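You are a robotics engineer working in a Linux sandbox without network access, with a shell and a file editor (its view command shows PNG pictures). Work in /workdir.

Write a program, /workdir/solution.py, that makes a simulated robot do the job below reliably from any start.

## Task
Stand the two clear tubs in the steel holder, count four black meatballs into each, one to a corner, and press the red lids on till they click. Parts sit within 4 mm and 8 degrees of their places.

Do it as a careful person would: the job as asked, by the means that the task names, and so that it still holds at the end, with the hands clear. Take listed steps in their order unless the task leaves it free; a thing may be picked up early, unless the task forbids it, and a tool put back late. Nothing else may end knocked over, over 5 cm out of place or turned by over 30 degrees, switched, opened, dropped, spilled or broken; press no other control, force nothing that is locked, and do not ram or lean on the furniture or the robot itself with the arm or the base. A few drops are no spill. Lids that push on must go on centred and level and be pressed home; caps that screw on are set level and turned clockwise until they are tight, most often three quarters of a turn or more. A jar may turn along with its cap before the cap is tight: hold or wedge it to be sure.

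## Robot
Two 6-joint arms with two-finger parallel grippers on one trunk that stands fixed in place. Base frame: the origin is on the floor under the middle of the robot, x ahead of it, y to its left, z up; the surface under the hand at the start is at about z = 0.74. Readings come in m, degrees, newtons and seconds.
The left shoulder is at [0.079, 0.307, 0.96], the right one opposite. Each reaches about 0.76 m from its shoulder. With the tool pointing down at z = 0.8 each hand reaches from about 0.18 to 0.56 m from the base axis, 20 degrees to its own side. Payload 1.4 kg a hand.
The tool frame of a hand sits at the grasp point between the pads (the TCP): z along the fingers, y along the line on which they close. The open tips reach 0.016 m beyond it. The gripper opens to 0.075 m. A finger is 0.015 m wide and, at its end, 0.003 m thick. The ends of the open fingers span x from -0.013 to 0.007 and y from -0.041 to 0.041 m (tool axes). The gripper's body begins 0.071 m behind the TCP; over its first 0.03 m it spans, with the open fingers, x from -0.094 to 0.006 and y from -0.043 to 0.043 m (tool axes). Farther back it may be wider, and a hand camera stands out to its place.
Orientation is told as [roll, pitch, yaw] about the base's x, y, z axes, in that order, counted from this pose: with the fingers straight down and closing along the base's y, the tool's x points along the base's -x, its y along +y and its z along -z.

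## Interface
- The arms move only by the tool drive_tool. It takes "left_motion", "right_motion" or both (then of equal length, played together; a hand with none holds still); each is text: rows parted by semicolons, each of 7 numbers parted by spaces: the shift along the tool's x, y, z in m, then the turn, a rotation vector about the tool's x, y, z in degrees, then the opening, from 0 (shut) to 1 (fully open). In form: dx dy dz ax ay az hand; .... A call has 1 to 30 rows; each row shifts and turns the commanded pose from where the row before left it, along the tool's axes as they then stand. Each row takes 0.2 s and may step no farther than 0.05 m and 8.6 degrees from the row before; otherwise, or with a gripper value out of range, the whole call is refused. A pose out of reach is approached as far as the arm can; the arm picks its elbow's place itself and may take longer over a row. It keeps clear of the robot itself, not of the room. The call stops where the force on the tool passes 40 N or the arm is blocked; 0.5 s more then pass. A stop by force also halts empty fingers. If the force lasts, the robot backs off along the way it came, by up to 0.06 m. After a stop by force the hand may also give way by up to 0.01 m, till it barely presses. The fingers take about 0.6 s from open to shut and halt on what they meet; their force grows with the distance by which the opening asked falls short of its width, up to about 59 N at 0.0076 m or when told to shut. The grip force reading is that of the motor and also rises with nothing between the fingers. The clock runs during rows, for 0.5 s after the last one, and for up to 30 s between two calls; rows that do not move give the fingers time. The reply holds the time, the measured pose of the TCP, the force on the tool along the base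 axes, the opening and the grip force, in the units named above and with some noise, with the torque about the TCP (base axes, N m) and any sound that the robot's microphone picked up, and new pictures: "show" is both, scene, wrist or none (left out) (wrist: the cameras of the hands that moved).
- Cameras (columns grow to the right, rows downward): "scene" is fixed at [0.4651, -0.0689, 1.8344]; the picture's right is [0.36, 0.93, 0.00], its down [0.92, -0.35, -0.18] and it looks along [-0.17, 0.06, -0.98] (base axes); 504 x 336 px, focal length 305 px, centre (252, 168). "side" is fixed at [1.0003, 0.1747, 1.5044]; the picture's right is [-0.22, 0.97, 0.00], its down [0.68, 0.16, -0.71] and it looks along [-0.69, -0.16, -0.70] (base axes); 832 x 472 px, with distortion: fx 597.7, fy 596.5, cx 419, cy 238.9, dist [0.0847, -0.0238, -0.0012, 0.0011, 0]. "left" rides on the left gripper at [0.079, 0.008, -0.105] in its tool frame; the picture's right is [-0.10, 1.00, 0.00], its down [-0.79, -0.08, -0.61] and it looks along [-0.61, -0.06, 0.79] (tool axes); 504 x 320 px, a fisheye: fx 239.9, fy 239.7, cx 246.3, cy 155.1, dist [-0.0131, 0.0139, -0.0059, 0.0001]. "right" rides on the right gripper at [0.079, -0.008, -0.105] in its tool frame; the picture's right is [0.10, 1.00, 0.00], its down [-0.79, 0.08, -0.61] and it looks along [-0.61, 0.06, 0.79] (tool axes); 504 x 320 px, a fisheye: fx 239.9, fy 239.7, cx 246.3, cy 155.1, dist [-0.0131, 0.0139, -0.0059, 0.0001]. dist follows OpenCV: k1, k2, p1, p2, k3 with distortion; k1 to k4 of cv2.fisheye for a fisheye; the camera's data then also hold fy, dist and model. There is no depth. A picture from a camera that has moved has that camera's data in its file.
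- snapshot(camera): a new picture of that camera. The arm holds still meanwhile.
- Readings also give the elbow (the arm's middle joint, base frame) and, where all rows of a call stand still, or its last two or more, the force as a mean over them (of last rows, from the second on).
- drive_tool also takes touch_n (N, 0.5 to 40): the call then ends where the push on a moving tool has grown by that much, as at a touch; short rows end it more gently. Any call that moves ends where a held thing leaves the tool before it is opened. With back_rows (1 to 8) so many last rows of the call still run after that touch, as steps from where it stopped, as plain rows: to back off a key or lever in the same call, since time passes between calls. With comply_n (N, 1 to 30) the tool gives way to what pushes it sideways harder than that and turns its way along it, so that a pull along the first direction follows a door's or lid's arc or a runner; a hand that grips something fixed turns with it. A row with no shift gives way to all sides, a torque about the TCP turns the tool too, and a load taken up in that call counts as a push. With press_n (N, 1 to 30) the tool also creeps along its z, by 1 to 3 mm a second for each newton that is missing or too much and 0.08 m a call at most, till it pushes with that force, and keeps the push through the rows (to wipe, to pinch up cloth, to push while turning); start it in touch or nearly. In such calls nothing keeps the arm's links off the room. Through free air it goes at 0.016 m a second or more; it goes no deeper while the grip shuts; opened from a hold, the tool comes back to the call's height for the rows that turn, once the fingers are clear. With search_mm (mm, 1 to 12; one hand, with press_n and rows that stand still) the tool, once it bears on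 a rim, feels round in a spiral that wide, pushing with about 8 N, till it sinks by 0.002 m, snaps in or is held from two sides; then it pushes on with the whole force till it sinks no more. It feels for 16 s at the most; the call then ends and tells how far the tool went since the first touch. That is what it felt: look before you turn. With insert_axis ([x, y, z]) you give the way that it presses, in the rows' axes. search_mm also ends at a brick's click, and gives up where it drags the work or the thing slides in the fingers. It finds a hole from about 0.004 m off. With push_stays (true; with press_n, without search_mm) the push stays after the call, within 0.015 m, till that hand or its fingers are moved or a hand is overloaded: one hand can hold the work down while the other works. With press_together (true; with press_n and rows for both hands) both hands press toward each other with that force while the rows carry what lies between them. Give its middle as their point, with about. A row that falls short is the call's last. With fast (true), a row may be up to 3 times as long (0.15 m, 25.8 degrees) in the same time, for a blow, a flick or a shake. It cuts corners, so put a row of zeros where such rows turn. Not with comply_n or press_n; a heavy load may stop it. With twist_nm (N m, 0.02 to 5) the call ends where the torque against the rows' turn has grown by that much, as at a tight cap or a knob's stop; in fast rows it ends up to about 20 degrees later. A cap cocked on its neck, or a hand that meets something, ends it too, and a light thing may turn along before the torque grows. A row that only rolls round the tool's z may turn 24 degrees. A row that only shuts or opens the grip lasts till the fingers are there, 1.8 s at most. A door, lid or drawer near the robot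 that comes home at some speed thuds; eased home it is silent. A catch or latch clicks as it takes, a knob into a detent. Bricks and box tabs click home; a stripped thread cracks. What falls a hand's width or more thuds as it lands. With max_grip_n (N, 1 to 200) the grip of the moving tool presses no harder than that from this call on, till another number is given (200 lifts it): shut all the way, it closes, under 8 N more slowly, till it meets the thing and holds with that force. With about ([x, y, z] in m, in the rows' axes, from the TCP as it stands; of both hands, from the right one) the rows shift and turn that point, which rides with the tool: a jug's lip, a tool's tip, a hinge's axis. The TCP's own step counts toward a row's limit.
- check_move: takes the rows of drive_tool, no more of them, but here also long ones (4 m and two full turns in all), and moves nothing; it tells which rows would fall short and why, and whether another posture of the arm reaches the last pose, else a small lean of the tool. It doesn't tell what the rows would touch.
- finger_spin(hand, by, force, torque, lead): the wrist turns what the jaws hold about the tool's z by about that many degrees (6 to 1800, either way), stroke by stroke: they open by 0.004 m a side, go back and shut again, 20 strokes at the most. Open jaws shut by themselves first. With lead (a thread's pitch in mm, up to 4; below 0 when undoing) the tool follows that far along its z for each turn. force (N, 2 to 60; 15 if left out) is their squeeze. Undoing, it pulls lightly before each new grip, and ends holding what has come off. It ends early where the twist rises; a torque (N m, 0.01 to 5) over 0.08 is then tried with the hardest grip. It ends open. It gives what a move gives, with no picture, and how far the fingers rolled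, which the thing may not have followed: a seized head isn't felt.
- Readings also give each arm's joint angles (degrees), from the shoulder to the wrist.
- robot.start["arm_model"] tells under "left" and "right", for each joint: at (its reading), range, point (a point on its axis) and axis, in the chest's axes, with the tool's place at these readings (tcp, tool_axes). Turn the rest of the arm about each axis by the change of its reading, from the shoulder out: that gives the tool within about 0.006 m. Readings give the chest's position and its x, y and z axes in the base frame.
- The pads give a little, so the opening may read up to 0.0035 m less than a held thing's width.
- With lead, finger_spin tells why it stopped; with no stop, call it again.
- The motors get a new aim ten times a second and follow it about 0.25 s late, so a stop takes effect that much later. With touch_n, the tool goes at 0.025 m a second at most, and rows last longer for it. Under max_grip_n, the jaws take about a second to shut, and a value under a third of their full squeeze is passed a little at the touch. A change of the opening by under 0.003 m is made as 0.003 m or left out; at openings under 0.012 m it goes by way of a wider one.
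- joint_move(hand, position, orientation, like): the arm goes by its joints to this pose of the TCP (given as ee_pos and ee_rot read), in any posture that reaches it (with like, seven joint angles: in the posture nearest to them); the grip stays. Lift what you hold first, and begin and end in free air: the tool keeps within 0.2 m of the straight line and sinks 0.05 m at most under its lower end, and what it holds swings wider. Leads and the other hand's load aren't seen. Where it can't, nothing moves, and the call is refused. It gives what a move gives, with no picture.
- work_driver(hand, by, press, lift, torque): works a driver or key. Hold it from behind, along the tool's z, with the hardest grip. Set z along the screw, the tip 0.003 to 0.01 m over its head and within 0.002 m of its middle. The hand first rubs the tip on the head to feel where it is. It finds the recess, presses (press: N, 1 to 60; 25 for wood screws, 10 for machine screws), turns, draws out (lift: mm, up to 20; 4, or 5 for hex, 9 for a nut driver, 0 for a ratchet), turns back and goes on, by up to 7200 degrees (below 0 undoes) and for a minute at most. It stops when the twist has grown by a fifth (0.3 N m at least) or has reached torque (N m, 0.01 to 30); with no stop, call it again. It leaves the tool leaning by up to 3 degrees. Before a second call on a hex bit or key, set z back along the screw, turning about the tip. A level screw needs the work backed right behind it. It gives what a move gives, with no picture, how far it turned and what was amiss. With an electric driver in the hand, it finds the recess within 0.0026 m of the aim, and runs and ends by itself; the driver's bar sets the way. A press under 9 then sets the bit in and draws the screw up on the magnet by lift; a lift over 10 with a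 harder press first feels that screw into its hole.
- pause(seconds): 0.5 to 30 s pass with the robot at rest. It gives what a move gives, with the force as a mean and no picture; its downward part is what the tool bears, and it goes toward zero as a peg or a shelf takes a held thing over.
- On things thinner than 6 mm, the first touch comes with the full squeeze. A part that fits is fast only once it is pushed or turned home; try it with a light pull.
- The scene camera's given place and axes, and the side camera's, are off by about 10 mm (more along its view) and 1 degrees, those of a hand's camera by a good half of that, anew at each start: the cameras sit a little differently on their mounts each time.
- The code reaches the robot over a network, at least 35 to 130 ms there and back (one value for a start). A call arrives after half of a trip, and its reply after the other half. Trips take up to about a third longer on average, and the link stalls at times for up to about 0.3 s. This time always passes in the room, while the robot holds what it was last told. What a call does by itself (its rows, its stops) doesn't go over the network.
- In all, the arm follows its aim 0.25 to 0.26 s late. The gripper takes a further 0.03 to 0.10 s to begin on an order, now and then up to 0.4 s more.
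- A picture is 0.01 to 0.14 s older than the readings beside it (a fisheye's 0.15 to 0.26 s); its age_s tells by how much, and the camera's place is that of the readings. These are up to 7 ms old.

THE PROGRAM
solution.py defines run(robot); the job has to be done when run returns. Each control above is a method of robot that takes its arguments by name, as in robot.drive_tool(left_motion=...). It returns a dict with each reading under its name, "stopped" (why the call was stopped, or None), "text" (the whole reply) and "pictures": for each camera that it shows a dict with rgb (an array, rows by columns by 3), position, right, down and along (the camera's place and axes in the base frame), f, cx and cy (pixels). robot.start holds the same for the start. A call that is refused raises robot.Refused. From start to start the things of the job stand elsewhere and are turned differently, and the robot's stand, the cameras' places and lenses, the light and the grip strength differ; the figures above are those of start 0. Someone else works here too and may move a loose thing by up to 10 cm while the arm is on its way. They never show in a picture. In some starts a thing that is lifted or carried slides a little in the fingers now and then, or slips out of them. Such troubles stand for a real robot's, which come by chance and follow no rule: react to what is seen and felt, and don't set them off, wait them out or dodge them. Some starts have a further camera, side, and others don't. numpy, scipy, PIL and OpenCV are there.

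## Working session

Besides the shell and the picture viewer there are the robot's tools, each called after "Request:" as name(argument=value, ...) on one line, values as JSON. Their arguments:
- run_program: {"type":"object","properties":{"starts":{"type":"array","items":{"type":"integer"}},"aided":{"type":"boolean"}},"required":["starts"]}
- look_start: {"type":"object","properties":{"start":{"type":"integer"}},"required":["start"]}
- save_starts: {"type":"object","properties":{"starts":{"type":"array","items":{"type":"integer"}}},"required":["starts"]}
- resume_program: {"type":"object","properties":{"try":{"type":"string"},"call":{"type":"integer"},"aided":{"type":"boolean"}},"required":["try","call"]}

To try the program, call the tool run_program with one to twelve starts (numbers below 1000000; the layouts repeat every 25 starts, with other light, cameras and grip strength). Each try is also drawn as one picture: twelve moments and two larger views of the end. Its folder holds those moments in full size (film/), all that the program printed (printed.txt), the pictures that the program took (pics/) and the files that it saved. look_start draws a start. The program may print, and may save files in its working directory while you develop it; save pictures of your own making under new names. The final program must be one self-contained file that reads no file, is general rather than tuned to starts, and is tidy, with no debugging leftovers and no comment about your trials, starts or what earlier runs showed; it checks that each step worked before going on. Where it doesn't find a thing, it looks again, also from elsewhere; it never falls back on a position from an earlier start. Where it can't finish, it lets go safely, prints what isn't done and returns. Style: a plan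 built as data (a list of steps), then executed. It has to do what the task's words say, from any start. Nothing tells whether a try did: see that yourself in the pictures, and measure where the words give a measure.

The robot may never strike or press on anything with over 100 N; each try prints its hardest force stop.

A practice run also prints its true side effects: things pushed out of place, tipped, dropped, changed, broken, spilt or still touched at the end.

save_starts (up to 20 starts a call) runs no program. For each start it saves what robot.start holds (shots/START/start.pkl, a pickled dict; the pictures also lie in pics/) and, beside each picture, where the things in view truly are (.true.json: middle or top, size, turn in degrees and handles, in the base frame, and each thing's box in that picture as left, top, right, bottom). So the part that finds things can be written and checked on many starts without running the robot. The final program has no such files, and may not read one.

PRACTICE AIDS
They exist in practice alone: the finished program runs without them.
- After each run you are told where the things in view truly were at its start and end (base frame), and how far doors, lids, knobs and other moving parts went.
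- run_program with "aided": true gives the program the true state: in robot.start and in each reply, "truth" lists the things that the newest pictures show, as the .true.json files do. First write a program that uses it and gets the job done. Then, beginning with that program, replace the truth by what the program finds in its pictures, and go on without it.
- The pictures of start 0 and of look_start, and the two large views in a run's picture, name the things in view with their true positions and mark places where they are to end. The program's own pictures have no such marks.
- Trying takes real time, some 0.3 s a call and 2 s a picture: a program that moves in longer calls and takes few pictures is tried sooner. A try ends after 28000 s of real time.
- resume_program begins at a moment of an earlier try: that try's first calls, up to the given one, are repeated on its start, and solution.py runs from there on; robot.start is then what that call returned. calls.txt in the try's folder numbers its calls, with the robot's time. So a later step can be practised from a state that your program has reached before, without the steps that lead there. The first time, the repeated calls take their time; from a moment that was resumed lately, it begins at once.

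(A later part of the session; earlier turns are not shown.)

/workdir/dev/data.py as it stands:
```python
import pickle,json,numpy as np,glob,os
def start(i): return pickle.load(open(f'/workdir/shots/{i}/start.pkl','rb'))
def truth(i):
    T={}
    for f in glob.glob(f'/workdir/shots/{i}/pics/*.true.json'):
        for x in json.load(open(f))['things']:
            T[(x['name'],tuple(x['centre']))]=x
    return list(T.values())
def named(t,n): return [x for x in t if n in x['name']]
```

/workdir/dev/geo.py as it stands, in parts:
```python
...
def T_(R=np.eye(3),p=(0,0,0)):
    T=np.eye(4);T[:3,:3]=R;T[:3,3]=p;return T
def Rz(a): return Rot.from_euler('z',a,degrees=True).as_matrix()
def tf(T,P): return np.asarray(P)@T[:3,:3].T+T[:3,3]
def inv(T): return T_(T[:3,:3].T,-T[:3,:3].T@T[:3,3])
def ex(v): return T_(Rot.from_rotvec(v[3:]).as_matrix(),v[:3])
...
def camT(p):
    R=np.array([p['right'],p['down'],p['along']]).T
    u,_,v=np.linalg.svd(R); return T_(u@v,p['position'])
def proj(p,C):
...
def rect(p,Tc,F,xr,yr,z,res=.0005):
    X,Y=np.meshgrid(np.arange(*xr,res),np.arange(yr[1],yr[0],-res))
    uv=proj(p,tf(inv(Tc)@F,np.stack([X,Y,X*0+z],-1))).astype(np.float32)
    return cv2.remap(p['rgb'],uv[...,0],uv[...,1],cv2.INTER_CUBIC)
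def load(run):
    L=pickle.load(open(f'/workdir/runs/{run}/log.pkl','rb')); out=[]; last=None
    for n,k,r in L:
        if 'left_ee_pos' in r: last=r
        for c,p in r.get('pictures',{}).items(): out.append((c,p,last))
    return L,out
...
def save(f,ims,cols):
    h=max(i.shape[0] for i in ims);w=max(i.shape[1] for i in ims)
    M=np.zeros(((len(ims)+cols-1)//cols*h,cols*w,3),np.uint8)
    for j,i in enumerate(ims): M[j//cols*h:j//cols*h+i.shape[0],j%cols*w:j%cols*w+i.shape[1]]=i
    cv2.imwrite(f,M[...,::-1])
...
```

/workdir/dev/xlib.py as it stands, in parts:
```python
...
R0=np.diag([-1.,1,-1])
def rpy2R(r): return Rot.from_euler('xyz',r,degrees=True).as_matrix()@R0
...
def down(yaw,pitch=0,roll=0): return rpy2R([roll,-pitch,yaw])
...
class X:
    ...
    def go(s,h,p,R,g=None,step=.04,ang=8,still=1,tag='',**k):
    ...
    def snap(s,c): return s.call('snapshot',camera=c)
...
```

View /tmp/a.png

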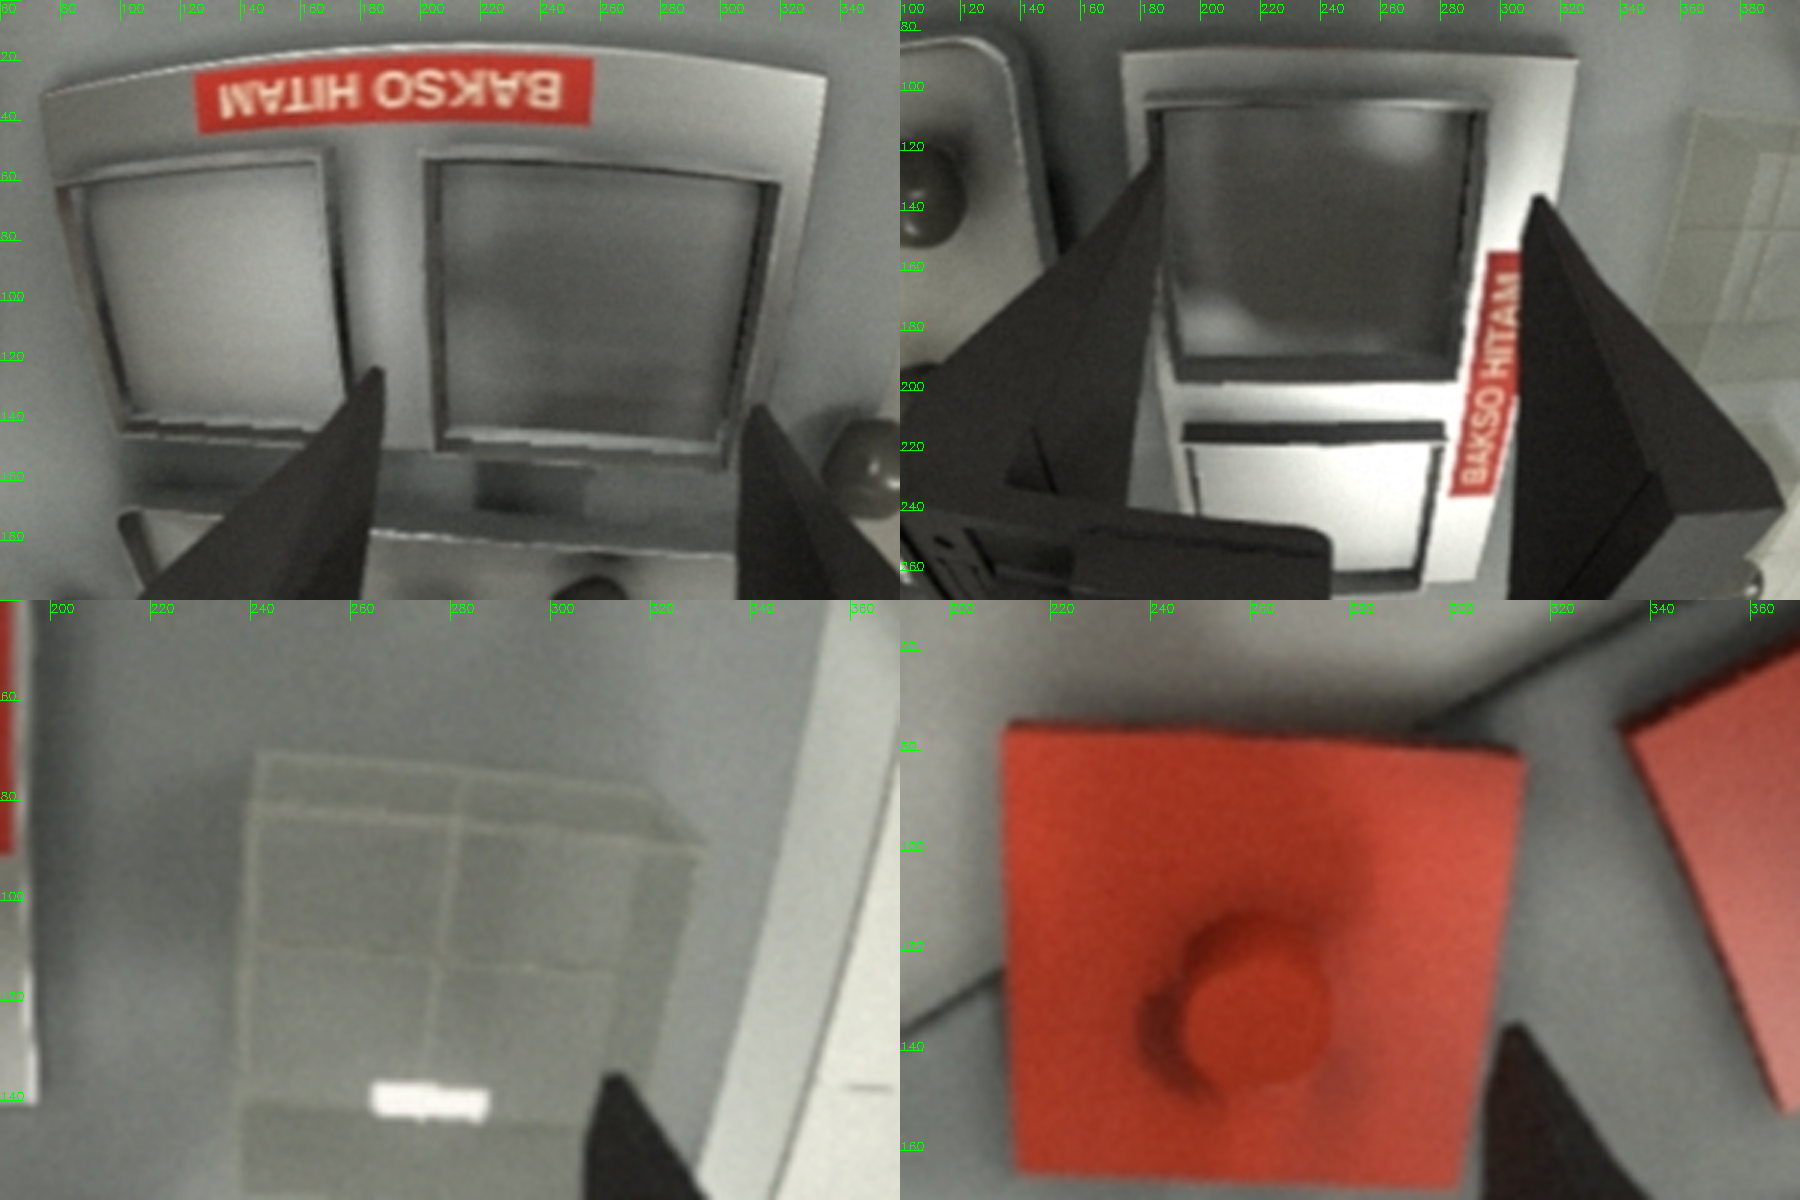

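```bash
cd /workdir; cat > /tmp/t.py <<'E'
import sys; sys.path.insert(0,'/workdir/dev')
from geo import *
from scipy.optimize import least_squares
L,P=load('003_start6')
Rr=[x for x in P if x[0]=='right'][2:]
F=T_(Rz(-135),[.394,-.083,.75])
def pts(m):
    hp,lx,l0,l1,px,py,a=m; H=.018
    A=[((.095,-.0525,hp),(42,95)),((-.095,-.0525,hp),(826,77)),((lx,l0,hp),(195,74)),((-lx,l0,hp),(593,58)),((lx,l1,hp),(199,132)),((-lx,l1,hp),(591,125)),
       ((-px+a,py-a,H),(421,155)),((-px-a,py-a,H),(781,181)),((-px+a,py+a,H),(433,452)),((-px-a,py+a,H),(724,470)),((px+a,py-a,H),(55,185)),((px-a,py-a,H),(325,155)),((px+a,py+a,H),(120,432))]
    B=[((.095,.0525,hp),(1122,52)),((.095,-.0525,hp),(1578,59)),((-.095,-.0525,hp),(1474,580)),((lx,l1,hp),(1488,251)),((-lx,l1,hp),(1449,496)),((-lx,l0,hp),(1491,496)),
       ((px+a,py+a,H),(1145,103)),((px+a,py-a,H),(1490,104)),((px-a,py+a,H),(1176,383)),((px-a,py-a,H),(1458,381)),((-px+a,py+a,H),(1181,441)),((-px+a,py-a,H),(1449,439)),((-px+a,py+a,hp),(1185,423)),((-px+a,py-a,hp),(1443,422))]
    return [(Rr[5][1],np.array([a for a,b in A]),np.array([b for a,b in A])/3+[60,0]),(Rr[3][1],np.array([a for a,b in B]),(np.array([b for a,b in B])-[900,0])/3+[100,70])]
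def res(v):
    o=[]
    for i,(p,X,uv) in enumerate(pts(v[:7])):
        o.append((proj(p,tf(inv(camT(p)@ex(v[7+6*i:13+6*i]))@F,X))-uv).ravel())
    return np.concatenate(o)
s=least_squares(res,np.r_[.006,.045,-.05,-.036,.048,.01,.037,np.zeros(12)])
print(s.x[:7]*1e3, s.x[7:].reshape(2,6)*[1e3,1e3,1e3,57,57,57], s.fun.std())
E
python3 /tmp/t.py
```

```text
[  9.07  45.38 -50.31 -35.73  48.2    8.01  37.51] [[  6.51  17.32   6.03   1.69  -5.71   0.08]
 [ -9.34   8.98 -16.4    7.54  -0.52   3.9 ]] 0.4280358456909273
```

```bash
cd /workdir; cat > dev/fit0.py <<'E'
from geo import *
from scipy.optimize import least_squares
def chans(p):
    f=p['rgb'].astype(np.float32); g=f.mean(2)
    red=(f[...,0]-(f[...,1]+f[...,2])/2)
    return np.log(g+20), red
def rect_edges(cx,cy,hx,hy,z,trim=0):
    c=np.array([[1,-1],[1,1],[-1,1],[-1,-1]])*[hx,hy]+[cx,cy]; o=[]
    for i in range(4):
        a,b=np.r_[c[i],z],np.r_[c[(i+1)%4],z]; t=(b-a)/np.linalg.norm(b-a); o.append((a+t*trim,b-t*trim))
    return o
M0=dict(hp=.008,lx=.045,l0=-.0503,l1=-.0357,px=.048,py=.008,a=.0375,t=.002,bx=.04,by=.008,tx=0.,ty=.135,thx=.11,thy=.055,th=.016,H=.018)
def model(m,tray=True):
    E=[]
    E+=[(a,b,1,'label') for a,b in rect_edges(0,(m['l0']+m['l1'])/2,m['lx'],(m['l1']-m['l0'])/2,m['hp'],.002)]
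    E+=[(a,b,0,'plate') for a,b in rect_edges(0,0,.095,.0525,m['hp'],.002)]
    E+=[(a,b,0,'foot') for a,b in rect_edges(0,0,.095,.0525,0,.002)]
    for s in(1,-1):
        E+=[(a,b,0,'rimo') for a,b in rect_edges(s*m['px'],m['py'],m['a'],m['a'],m['H'],.003)]
        E+=[(a,b,0,'rimi') for a,b in rect_edges(s*m['px'],m['py'],m['a']-m['t'],m['a']-m['t'],m['H'],.003)]
        E+=[(a,b,0,'baso') for a,b in rect_edges(s*m['px'],m['py'],m['a'],m['a'],m['hp'],.003)]
        E+=[(a,b,0,'basi') for a,b in rect_edges(s*m['px'],m['py'],m['a']-m['t'],m['a']-m['t'],m['hp'],.003)]
    E+=[(a,b,0,'board') for a,b in rect_edges(m['bx'],m['by'],.17,.19,0,.005)]
    if tray: E+=[(a,b,0,'tray') for a,b in rect_edges(m['tx'],m['ty'],m['thx'],m['thy'],m['th'],.018)]
    return E
def draw(p,Tc,F,E,s=2):
    im=cv2.resize(p['rgb'],None,fx=s,fy=s,interpolation=cv2.INTER_CUBIC)
    for a,b,c,n in E:
        X=a+np.linspace(0,1,12)[:,None]*(b-a); uv=proj(p,tf(inv(Tc)@F,X))
        for u in uv: cv2.circle(im,(int(u[0]*s*16-8),int(u[1]*s*16-8)),10,(0,255,0),-1,cv2.LINE_AA,4)
    return im
E
cat > /tmp/t.py <<'E'
import sys; sys.path.insert(0,'/workdir/dev')
from fit0 import *
import data
s=data.start(6); p=s['pictures']['side']
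F=T_(Rz(-135),[.394,-.083,.75])
m=M0
# hand-picked corners in the enlarged side picture
X=np.array([(.095,-.0525,.008),(-.095,-.0525,.008),(-.095,.0525,.008),(.095,.0525,.008),(.21,.198,0),(.21,-.182,0),(-.048-.0375,.008+.0375,.018),(-.048-.0375,.008-.0375,.018),(.048+.0375,.008-.0375,.018),(.048+.0375,.008+.0375,.018)])
uv=np.array([(679,258),(1012,481),(831,626),(502,375),(57,419),(708,57),(828,586),(960,483),(655,273),(525,355)])/3+200
r=least_squares(lambda v:np.r_[(proj(p,tf(inv(camT(p)@ex(v))@F,X))-uv).ravel(),v/[.02,.02,.02,.03,.03,.03]*.3],np.zeros(6)); print(r.x*[1e3,1e3,1e3,57,57,57],r.fun)
Tc=camT(p)@ex(r.x)
im=rect(p,Tc,F,(-.16,.24),(-.22,.22),.016,.0004)
for x in np.arange(-.15,.24,.05): cv2.putText(im,'|%.2f'%x,(int((x+.16)/.0004),20),0,.5,(0,255,0))
for y in np.arange(-.2,.22,.05): cv2.putText(im,'_%.2f'%y,(0,int((.22-y)/.0004)),0,.5,(0,255,0))
save('/tmp/a.png',[im],1)
E
python3 /tmp/t.py
```

```text
[ 7.35 -1.88 -5.12 -0.19 -1.36  0.72] [ 0.1  -0.17  0.51 -0.26  0.32  1.57 -0.47 -1.62  0.32  0.09 -0.55  0.68 -0.54  0.21 -0.5  -1.06  0.38  0.24  0.36  0.27  0.11 -0.03 -0.08 -0.03 -0.24  0.13]
```

View /tmp/a.png

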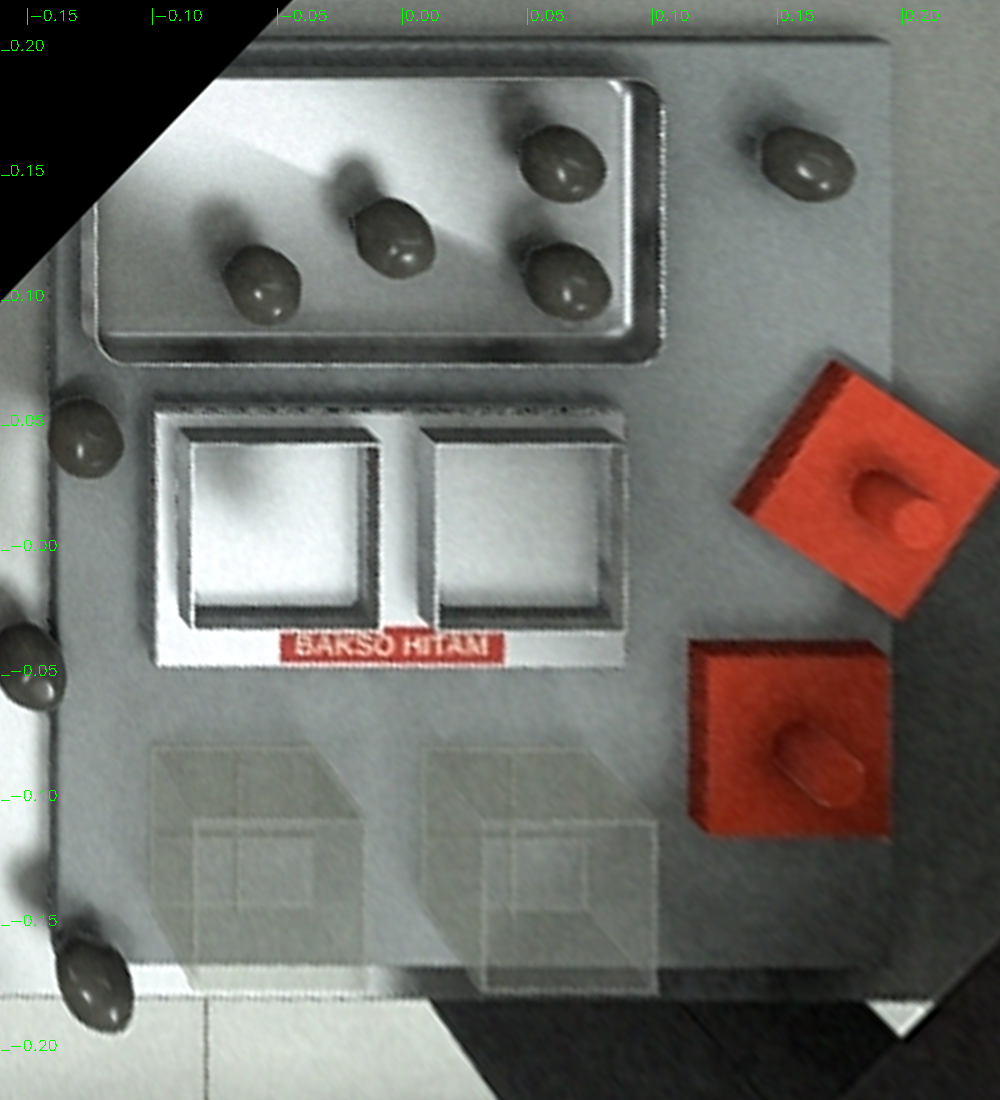

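```bash
cd /workdir; cat > dev/x2.py <<'E'
def run(robot):
    x=X(robot)
    try:
        H=[t for t in robot.start['truth'] if t['name']=='tub holder'][0]['centre']; H=np.array([H[0],H[1],0])
        rng=np.random.default_rng(int(H[0]*1000))
        park={'left':[.25,.40,1.0],'right':[.25,-.45,1.0]}
        for h in park:
            x.go(h,[*x.cmd[h][0][:2],1.0],down(0)); x.go(h,park[h],down(0))
        x.snap('scene'); x.snap('side')
        for h,s in(('left',1),('right',-1)):
            for g in (1,.7,.4,0.,1):
                x.go(h,park[h],down(0),g=g,still=5); x.snap(h)
            J=np.array([.06,.3*s,0])
            n=0
            while n<24:
                yaw_rel=rng.uniform(-75,75); pit=rng.choice([0,0,15,25]); z=rng.uniform(.83,.92)
                p=H+[*rng.uniform(-.09,.09,2),z]
                if p[1]>H[1]+.03 and p[0]>H[0]-.02: z=p[2]=max(z,.91)
                az=np.degrees(np.arctan2(p[1]-J[1],p[0]-J[0]))
                R=Rot.from_euler('z',az,degrees=True).as_matrix()@rpy2R([0,-pit,0])@R0@rpy2R([0,0,yaw_rel])
                cam=p+R@[.079,0,-.105]; al=R@[-.61,0,.79]; hit=cam+al*(.76-cam[2])/al[2]
                if np.linalg.norm((hit-H)[:2])>.12 or (hit-H)@R[:,0]>.0: continue
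                w=p+R@[-.047,0,-.239]
                if np.hypot(np.linalg.norm((w-J)[:2])-.02,w[2]-.96)>.50 or cam[0]<.22: continue
                x.go(h,p,R,still=2); x.snap(h); n+=1
            x.go(h,[*x.cmd[h][0][:2],.97],x.cmd[h][1]); x.go(h,park[h],down(0))
    finally:
        x.save()
E
cat dev/xlib.py dev/x2.py > solution.py
```

```text
(no output)
```

Request:
run_program(starts=[1,7,16], aided=true)

```text
start 1: the program ran to its end; ended at 152 s after 126 calls; force stops 0; side effects: none; picture: runs/004_start1/film.png
truly, at the start (base frame, m): portion tub middle [0.425, 0.148, 0.766], turned 129.0 degrees; boiled meatball middle [0.558, -0.053, 0.764], turned -100.0 degrees; boiled meatball middle [0.68, -0.108, 0.753], turned -132.0 degrees; boiled meatball middle [0.495, -0.134, 0.764], turned -96.0 degrees; boiled meatball middle [0.459, -0.169, 0.764], turned -42.0 degrees; portion tub middle [0.308, 0.004, 0.767], turned -135.0 degrees; boiled meatball middle [0.619, -0.179, 0.753], turned -147.0 degrees; boiled meatball middle [0.394, -0.264, 0.763], turned 3.0 degrees; boiled meatball middle [0.528, -0.168, 0.764], turned -167.0 degrees; boiled meatball middle [0.494, -0.201, 0.764], turned -33.0 degrees; tub lid middle [0.257, -0.104, 0.762], turned -135.0 degrees; tub lid middle [0.349, -0.196, 0.762], turned -135.0 degrees; tub holder middle [0.429, -0.047, 0.759], turned -135.0 degrees; grey work board middle [0.407, -0.081, 0.753], turned -135.0 degrees; red t-shirt middle [0.632, 0.148, 0.784], its own corners (two of the hem, then the upper outer ends) [[0.572, 0.076, 0.743], [0.626, 0.169, 0.742], [0.667, 0.0, 0.752], [0.541, 0.141, 0.741]], the middle of its top edge [0.733, 0.203, 0.745], 12% lying open
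truly, at the end (base frame, m): portion tub middle [0.425, 0.148, 0.766], turned 129.0 degrees; boiled meatball middle [0.558, -0.053, 0.764], turned -100.0 degrees; boiled meatball middle [0.68, -0.108, 0.753], turned -132.0 degrees; boiled meatball middle [0.495, -0.134, 0.764], turned -96.0 degrees; boiled meatball middle [0.459, -0.169, 0.764], turned -42.0 degrees; portion tub middle [0.308, 0.004, 0.767], turned -135.0 degrees; boiled meatball middle [0.619, -0.179, 0.753], turned -147.0 degrees; boiled meatball middle [0.394, -0.264, 0.763], turned 3.0 degrees; boiled meatball middle [0.528, -0.168, 0.764], turned -167.0 degrees; boiled meatball middle [0.494, -0.201, 0.764], turned -33.0 degrees; tub lid middle [0.257, -0.104, 0.762], turned -135.0 degrees; tub lid middle [0.349, -0.196, 0.762], turned -135.0 degrees
err mm [-2.1 -2.6 -9.3] rot [-0.7  2.2  0.4] F [3.9, 1.2, -0.1] w 0.0745 0.1 
 right t=107.1 cmd [ 0.402 -0.025  0.831] err mm [-6.7 -5.1  4.9] rot [ 0.2  1.6 -1.5] F [-2.5, -3.0, 0.8] w 0.0745 0.0 
 right t=109.3 cmd [ 0.4   -0.123  0.906] err mm [ -6.8   4.  -11.3] rot [ 0.3  1.8 -0.8] F [-0.8, 0.0, -1.8] w 0.0745 0.1 
 right t=111.0 cmd [ 0.453 -0.113  0.831] err mm [-8.6  0.1  6.4] rot [0.5 1.1 1.2] F [-4.0, -2.2, -0.3] w 0.0745 0.0 
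 right t=113.4 cmd [ 0.392 -0.027  0.834] err mm [ -3.2  -2.4 -10.8] rot [-0.9  2.5 -1.4] F [2.7, 2.0, -0.6] w 0.0745 0.0 
 right t=116.0 cmd [ 0.345 -0.067  0.873] err mm [ 4.8  4.7 -5.8] rot [-0.7 -0.5  1.1] F [1.1, 2.3, 0.4] w 0.0745 0.0 
 right t=118.5 cmd [ 0.393 -0.135  0.883] err mm [-4.7  4.3 -6.5] rot [-0.4  2.3 -0.5] F [2.7, 2.7, 0.4] w 0.0745 0.0 
 right t=120.1 cmd [ 0.369 -0.049  0.835] err mm [-7.2 -2.9  1.5] rot [-0.1  1.3 -0.9] F [-1.3, -1.2, 0.8] w 0.0745 0.1 
 right t=123.7 cmd [ 0.398 -0.12   0.857] err mm [-0.6  0.1  3.2] rot [-0.3 -1.3  1. ] F [-3.2, -1.1, 0.3] w 0.0745 0.0 
 right t=126.5 cmd [ 0.38  -0.099  0.853] err mm [ 3.4 -1.3  4.5] rot [-0.  -0.7 -1.7] F [1.3, 0.2, 1.1] w 0.0745 0.1 
 right t=129.2 cmd [ 0.341 -0.078  0.89 ] err mm [-2.7  0.2 -7.1] rot [-0.8  1.7  0.9] F [2.8, 1.5, -0.1] w 0.0745 0.1 
 right t=131.6 cmd [ 0.432 -0.068  0.885] err mm [-1.   4.2  6.3] rot [ 1.6 -0.6 -1. ] F [-5.1, -2.7, -1.4] w 0.0745 0.2 
 right t=133.4 cmd [ 0.347 -0.093  0.905] err mm [-0.3 -2.4 -4. ] rot [-0.8  1.8  0.3] F [2.8, 2.0, 0.6] w 0.0745 0.0 
 right t=135.1 cmd [ 0.42  -0.071  0.848] err mm [-12.2  -3.3   1.6] rot [-0.5  1.2  1.3] F [-2.6, -1.2, -0.8] w 0.0745 0.1 
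 right t=136.7 cmd [ 0.363 -0.119  0.883] err mm [ -7.6   2.1 -18.3] rot [-0.4  2.4 -1.1] F [-0.5, 0.3, -1.7] w 0.0745 0.0 
 right t=138.3 cmd [ 0.433 -0.135  0.862] err mm [-2.8  4.8  2.9] rot [ 1.  -0.3 -0.8] F [-4.1, -1.1, -0.7] w 0.0745 0.0 
 right t=140.2 cmd [ 0.421 -0.102  0.873] err mm [ 0.7 -1.8  5.3] rot [ 1.2 -0.7  0.4] F [-4.1, -2.2, -1.7] w 0.0745 0.1 
 right t=143.2 cmd [ 0.386 -0.084  0.896] err mm [-0.3 -4.  -6.4] rot [-1.1  1.8 -1.9] F [2.6, 2.0, 0.0] w 0.0745 0.0 
 right t=147.2 cmd [ 0.364 -0.098  0.847] err mm [-3.6  1.1 -7. ] rot [-1.3  1.8  1.3] F [2.2, 1.4, -0.5] w 0.0745 0.1 
 right t=149.0 cmd [ 0.364 -0.098  0.97 ] err mm [  0.3   1.3 -12.3] rot [-0.7  0.9  0.7] F [-0.2, -1.3, -2.2] w 0.0745 0.1 
 right t=151.7 cmd [ 0.25 -0.45  1.  ] err mm [ 1.2  6.  -3.7] rot [ 0.6 -0.8 -1.1] F [-2.4, 1.9, -2.2] w 0.0745 0.1

start 7: the program ran to its end; ended at 150 s after 126 calls; force stops 0; side effects: none; picture: runs/004_start7/film.png
truly, at the start (base frame, m): portion tub middle [0.367, 0.102, 0.767], turned 59.0 degrees; boiled meatball middle [0.49, -0.005, 0.763], turned 49.0 degrees; boiled meatball middle [0.44, -0.176, 0.764], turned 72.0 degrees; boiled meatball middle [0.401, -0.261, 0.763], turned -118.0 degrees; boiled meatball middle [0.356, -0.307, 0.763], turned -78.0 degrees; portion tub middle [0.251, -0.011, 0.767], turned -99.0 degrees; boiled meatball middle [0.636, -0.142, 0.753], turned 94.0 degrees; boiled meatball middle [0.528, -0.166, 0.764], turned 78.0 degrees; boiled meatball middle [0.439, -0.295, 0.763], turned 117.0 degrees; boiled meatball middle [0.458, -0.237, 0.764], turned -33.0 degrees; tub lid middle [0.221, -0.139, 0.762], turned -135.0 degrees; tub lid middle [0.276, -0.244, 0.762],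 turned -26.0 degrees; grey work board middle [0.371, -0.117, 0.753], turned -135.0 degrees; tub holder middle [0.394, -0.083, 0.759], turned -135.0 degrees; red t-shirt middle [0.597, 0.112, 0.784], its own corners (two of the hem, then the upper outer ends) [[0.536, 0.04, 0.743], [0.591, 0.133, 0.742], [0.631, -0.036, 0.752], [0.506, 0.106, 0.741]], the middle of its top edge [0.698, 0.168, 0.745], 12% lying open
truly, at the end (base frame, m): portion tub middle [0.367, 0.102, 0.767], turned 59.0 degrees; boiled meatball middle [0.49, -0.005, 0.763], turned 49.0 degrees; boiled meatball middle [0.44, -0.176, 0.764], turned 72.0 degrees; boiled meatball middle [0.401, -0.261, 0.763], turned -118.0 degrees; boiled meatball middle [0.356, -0.307, 0.763], turned -78.0 degrees; portion tub middle [0.251, -0.011, 0.767], turned -99.0 degrees; boiled meatball middle [0.636, -0.142, 0.753], turned 94.0 degrees; boiled meatball middle [0.528, -0.166, 0.764], turned 78.0 degrees; boiled meatball middle [0.439, -0.295, 0.763], turned 117.0 degrees; boiled meatball middle [0.458, -0.237, 0.764], turned -33.0 degrees; tub lid middle [0.221, -0.139, 0.762], turned -135.0 degrees; tub lid middle [0.276, -0.244, 0.762], turned -26.0 degrees; grey work board middle [0.371, -0.117, 0.753], turned -135.0 degrees
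ht t=105.5 cmd [ 0.346 -0.167  0.862] err mm [-2.2 -1.4 -5.6] rot [-1.4  1.4 -0.8] F [2.3, 1.8, 0.1] w 0.075 0.0 
 right t=107.3 cmd [ 0.342 -0.042  0.863] err mm [ 1.4 -2.7  2.6] rot [ 0.  -1.4  0.6] F [-2.6, -2.7, -0.2] w 0.075 0.1 
 right t=109.4 cmd [ 0.411 -0.077  0.882] err mm [-2.6  4.1  4.6] rot [ 1.5 -0.5 -0.4] F [-5.2, -2.5, -0.7] w 0.075 0.1 
 right t=112.0 cmd [ 0.369 -0.044  0.837] err mm [-3.  -0.2 -3.2] rot [-0.5  1.5 -1. ] F [2.0, 1.3, 0.1] w 0.075 0.1 
 right t=113.8 cmd [ 0.459 -0.133  0.852] err mm [1.5 3.3 6. ] rot [ 1.2 -1.2  0.8] F [-4.3, -1.7, -0.2] w 0.075 0.1 
 right t=116.1 cmd [ 0.332 -0.167  0.879] err mm [-2.6  2.8 -3.8] rot [0.  1.9 1.3] F [2.3, 1.4, 0.8] w 0.075 0.1 
 right t=118.5 cmd [ 0.351 -0.07   0.907] err mm [-2.1  1.7  4.4] rot [ 1.4 -0.7 -1. ] F [-3.1, -1.6, -0.8] w 0.075 0.1 
 right t=119.9 cmd [ 0.341 -0.104  0.913] err mm [-1.6  1.9 -6. ] rot [-0.3  1.7  0.8] F [3.2, 1.3, -0.6] w 0.075 0.1 
 right t=122.1 cmd [ 0.32  -0.17   0.872] err mm [-4.1  1.2 -4. ] rot [-0.7  1.6 -0.4] F [2.4, 1.8, 1.2] w 0.075 0.0 
 right t=125.3 cmd [ 0.424 -0.066  0.872] err mm [1.5 0.2 5.4] rot [ 0.  -1.7  1.3] F [-3.9, -0.8, -0.3] w 0.075 0.0 
 right t=128.4 cmd [ 0.447 -0.086  0.861] err mm [ 1.4 -4.   3.9] rot [-0.7 -0.2 -1.3] F [-1.0, -0.1, -0.2] w 0.075 0.0 
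 right t=130.2 cmd [ 0.317 -0.151  0.857] err mm [-1.6 -0.8 -3.4] rot [-0.5  1.7  0.9] F [2.5, 1.1, 0.2] w 0.075 0.0 
 right t=131.8 cmd [ 0.41  -0.142  0.873] err mm [-1.5  1.9  2.4] rot [ 0.8 -1.1 -0.6] F [-2.4, -1.2, -1.2] w 0.075 0.0 
 right t=135.5 cmd [ 0.41  -0.093  0.849] err mm [-0.  -0.4  4.6] rot [-0.3 -1.4  1.3] F [-3.0, -2.1, -0.8] w 0.075 0.0 
 right t=138.2 cmd [ 0.311 -0.069  0.874] err mm [ 0.3 -3.9 -8.3] rot [-1.9  0.9 -1.1] F [3.0, 1.8, -0.5] w 0.075 0.0 
 right t=140.8 cmd [ 0.4   -0.066  0.837] err mm [-4.9 -2.9  4.4] rot [-0.7 -0.2  1.1] F [-3.7, -1.4, -0.4] w 0.075 0.0 
 right t=142.4 cmd [ 0.348 -0.126  0.884] err mm [ 3.1  2.1 -5.9] rot [-0.9  0.2 -0.5] F [2.9, 1.3, 0.0] w 0.075 0.0 
 right t=144.4 cmd [ 0.382 -0.086  0.857] err mm [-2.3 -3.6 -9.1] rot [-1.5  1.7  0.4] F [2.7, 1.0, -0.8] w 0.075 0.0 
 right t=145.9 cmd [ 0.317 -0.075  0.858] err mm [ 0.6  2.4 -8.8] rot [ 0.3  0.9 -0.7] F [1.5, 2.0, -1.8] w 0.075 0.0 
 right t=147.3 cmd [ 0.317 -0.075  0.97 ] err mm [  1.4   2.1 -10.7] rot [ 0.3  0.8 -0.6] F [-0.4, 0.0, -0.8] w 0.075 0.1 
 right t=150.1 cmd [ 0.25 -0.45  1.  ] err mm [ 2.   4.4 -3.7] rot [ 0.3 -1.2 -1.1] F [-2.0, 1.4, -1.7] w 0.075 0.0

start 16: the program ran to its end; ended at 151 s after 126 calls; force stops 0; side effects: none; picture: runs/004_start16/film.png
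truly, at the start (base frame, m): portion tub middle [0.418, 0.103, 0.767], turned 137.0 degrees; boiled meatball middle [0.569, -0.066, 0.764], turned -20.0 degrees; boiled meatball middle [0.502, 0.092, 0.753], turned 5.0 degrees; boiled meatball middle [0.336, 0.073, 0.763], turned -113.0 degrees; boiled meatball middle [0.434, -0.289, 0.763], turned 164.0 degrees; portion tub middle [0.308, 0.004, 0.767], turned -135.0 degrees; boiled meatball middle [0.595, -0.119, 0.764], turned -76.0 degrees; boiled meatball middle [0.388, -0.257, 0.763], turned -97.0 degrees; boiled meatball middle [0.528, -0.168, 0.764], turned -167.0 degrees; boiled meatball middle [0.494, -0.201, 0.764], turned -33.0 degrees; tub lid middle [0.257, -0.104, 0.762], turned -135.0 degrees; tub lid middle [0.349, -0.196, 0.762], turned -135.0 degrees; tub holder middle [0.429, -0.047, 0.759], turned -135.0 degrees; grey work board middle [0.407, -0.081, 0.753], turned -135.0 degrees; red t-shirt middle [0.632, 0.148, 0.784], its own corners (two of the hem, then the upper outer ends) [[0.572, 0.076, 0.743], [0.626, 0.169, 0.742], [0.667, 0.0, 0.752], [0.541, 0.141, 0.741]], the middle of its top edge [0.733, 0.203, 0.745], 12% lying open
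truly, at the end (base frame, m): portion tub middle [0.418, 0.103, 0.767], turned 137.0 degrees; boiled meatball middle [0.569, -0.066, 0.764], turned -20.0 degrees; boiled meatball middle [0.502, 0.092, 0.753], turned 5.0 degrees; boiled meatball middle [0.336, 0.073, 0.763], turned -113.0 degrees; boiled meatball middle [0.434, -0.289, 0.763], turned 164.0 degrees; portion tub middle [0.308, 0.004, 0.767], turned -135.0 degrees; boiled meatball middle [0.595, -0.119, 0.764], turned -76.0 degrees; boiled meatball middle [0.388, -0.257, 0.763], turned -97.0 degrees; boiled meatball middle [0.528, -0.168, 0.764], turned -167.0 degrees; boiled meatball middle [0.494, -0.201, 0.764], turned -33.0 degrees; tub lid middle [0.257, -0.104, 0.762], turned -135.0 degrees; tub lid middle [0.349, -0.196, 0.762], turned -135.0 degrees
 cmd [ 0.385 -0.033  0.876] err mm [-1.7 -1.5 -8.1] rot [-0.4  2.   0.3] F [3.2, 1.3, 0.2] w 0.075 0.0 
 right t=106.1 cmd [ 0.402 -0.025  0.831] err mm [-7.  -4.1  4.7] rot [ 0.3  1.6 -1.3] F [-2.0, -1.6, -0.2] w 0.075 0.0 
 right t=108.3 cmd [ 0.4   -0.123  0.906] err mm [ -5.2   4.  -12.7] rot [ 0.2  1.9 -0.6] F [-1.1, 0.2, -1.0] w 0.075 0.1 
 right t=110.0 cmd [ 0.453 -0.113  0.831] err mm [-6.5  1.2  6.9] rot [0.5 1.  1. ] F [-2.7, 0.1, -0.5] w 0.075 0.0 
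 right t=112.4 cmd [ 0.392 -0.027  0.834] err mm [ -3.9  -1.5 -10.1] rot [-0.7  2.3 -1. ] F [2.3, 2.3, -0.5] w 0.075 0.0 
 right t=115.1 cmd [ 0.345 -0.067  0.873] err mm [ 5.1  4.3 -5.9] rot [-0.6 -0.4  0.9] F [2.8, 2.0, -0.5] w 0.075 0.2 
 right t=117.5 cmd [ 0.393 -0.135  0.883] err mm [-3.2  3.8 -6.4] rot [-0.3  2.  -0.2] F [2.4, 2.3, -0.7] w 0.075 0.1 
 right t=119.1 cmd [ 0.369 -0.049  0.835] err mm [-7.2 -4.9  0.9] rot [-0.3  1.6 -0.8] F [-1.4, -1.7, 0.7] w 0.075 0.0 
 right t=122.8 cmd [ 0.398 -0.12   0.857] err mm [ 0.3 -1.   3. ] rot [-0.1 -1.5  0.7] F [-3.0, -1.2, 0.0] w 0.075 0.0 
 right t=125.6 cmd [ 0.38  -0.099  0.853] err mm [5.5 0.1 5.4] rot [-0.  -1.1 -1.3] F [-0.5, -1.0, 0.3] w 0.075 0.1 
 right t=128.2 cmd [ 0.341 -0.078  0.89 ] err mm [-1.3  0.5 -4.6] rot [-0.8  1.7  0.7] F [3.2, 1.0, -0.3] w 0.075 0.1 
 right t=130.9 cmd [ 0.432 -0.068  0.885] err mm [-0.3  3.9  6.5] rot [ 1.5 -0.6 -1.1] F [-4.4, -2.1, -0.6] w 0.075 0.0 
 right t=132.8 cmd [ 0.347 -0.093  0.905] err mm [-0.8 -0.2 -4. ] rot [-0.6  1.7  0.1] F [3.4, 1.4, 1.3] w 0.075 0.0 
 right t=134.4 cmd [ 0.42  -0.071  0.848] err mm [-11.3  -1.6   1.8] rot [-0.4  1.3  1. ] F [-2.5, -1.6, 0.3] w 0.075 0.1 
 right t=136.0 cmd [ 0.363 -0.119  0.883] err mm [ -6.3   1.8 -13.5] rot [-0.2  1.9 -0.7] F [-0.4, -0.4, -0.8] w 0.075 0.0 
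 right t=137.7 cmd [ 0.433 -0.135  0.862] err mm [-2.6  4.1  3.8] rot [ 1.2 -0.5 -0.9] F [-4.6, -1.2, -1.7] w 0.075 0.0 
 right t=139.5 cmd [ 0.421 -0.102  0.873] err mm [0.3 0.5 4.9] rot [ 1.2 -0.6  0.3] F [-4.0, -2.4, -1.0] w 0.075 0.1 
 right t=142.6 cmd [ 0.386 -0.084  0.896] err mm [-0.2 -2.2 -6.2] rot [-1.   1.8 -1.5] F [3.0, 2.0, 0.0] w 0.075 0.0 
 right t=146.6 cmd [ 0.364 -0.098  0.847] err mm [-4.1  1.1 -6.6] rot [-1.1  2.   1. ] F [2.7, 1.4, -0.3] w 0.075 0.0 
 right t=148.2 cmd [ 0.364 -0.098  0.97 ] err mm [-0.7  2.3 -9.8] rot [-0.4  0.7  0.8] F [-0.7, 0.8, -1.9] w 0.075 0.1 
 right t=151.0 cmd [ 0.25 -0.45  1.  ] err mm [ 0.2  5.5 -1.7] rot [ 0.6 -0.9 -1.1] F [-2.0, 2.1, -2.3] w 0.075 0.0
```

```bash
cd /workdir; cat > /tmp/t.py <<'E'
import sys; sys.path.insert(0,'/workdir/dev')
from geo import *
L,P=load('004_start7')
def z(im,x0,y0,w,h,s):
    im=(255*(im/255.)**.6).astype(np.uint8)
    return cv2.resize(im[y0:y0+h,x0:x0+w],None,fx=s,fy=s,interpolation=cv2.INTER_CUBIC)
ims=[]
for h in('left','right'):
    Rr=[x for x in P if x[0]==h][1:6]
    print([r[h+'_gripper_width'] for c,p,r in Rr])
    ims+=[z(Rr[i][1]['rgb'],90,100,330,220,2.5) for i in(0,2)]
save('/tmp/a.png',ims,2)
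E
python3 /tmp/t.py
```

```text
[0.075, 0.053, 0.03, 0.0, 0.075]
[0.075, 0.053, 0.03, 0.0, 0.075]
```

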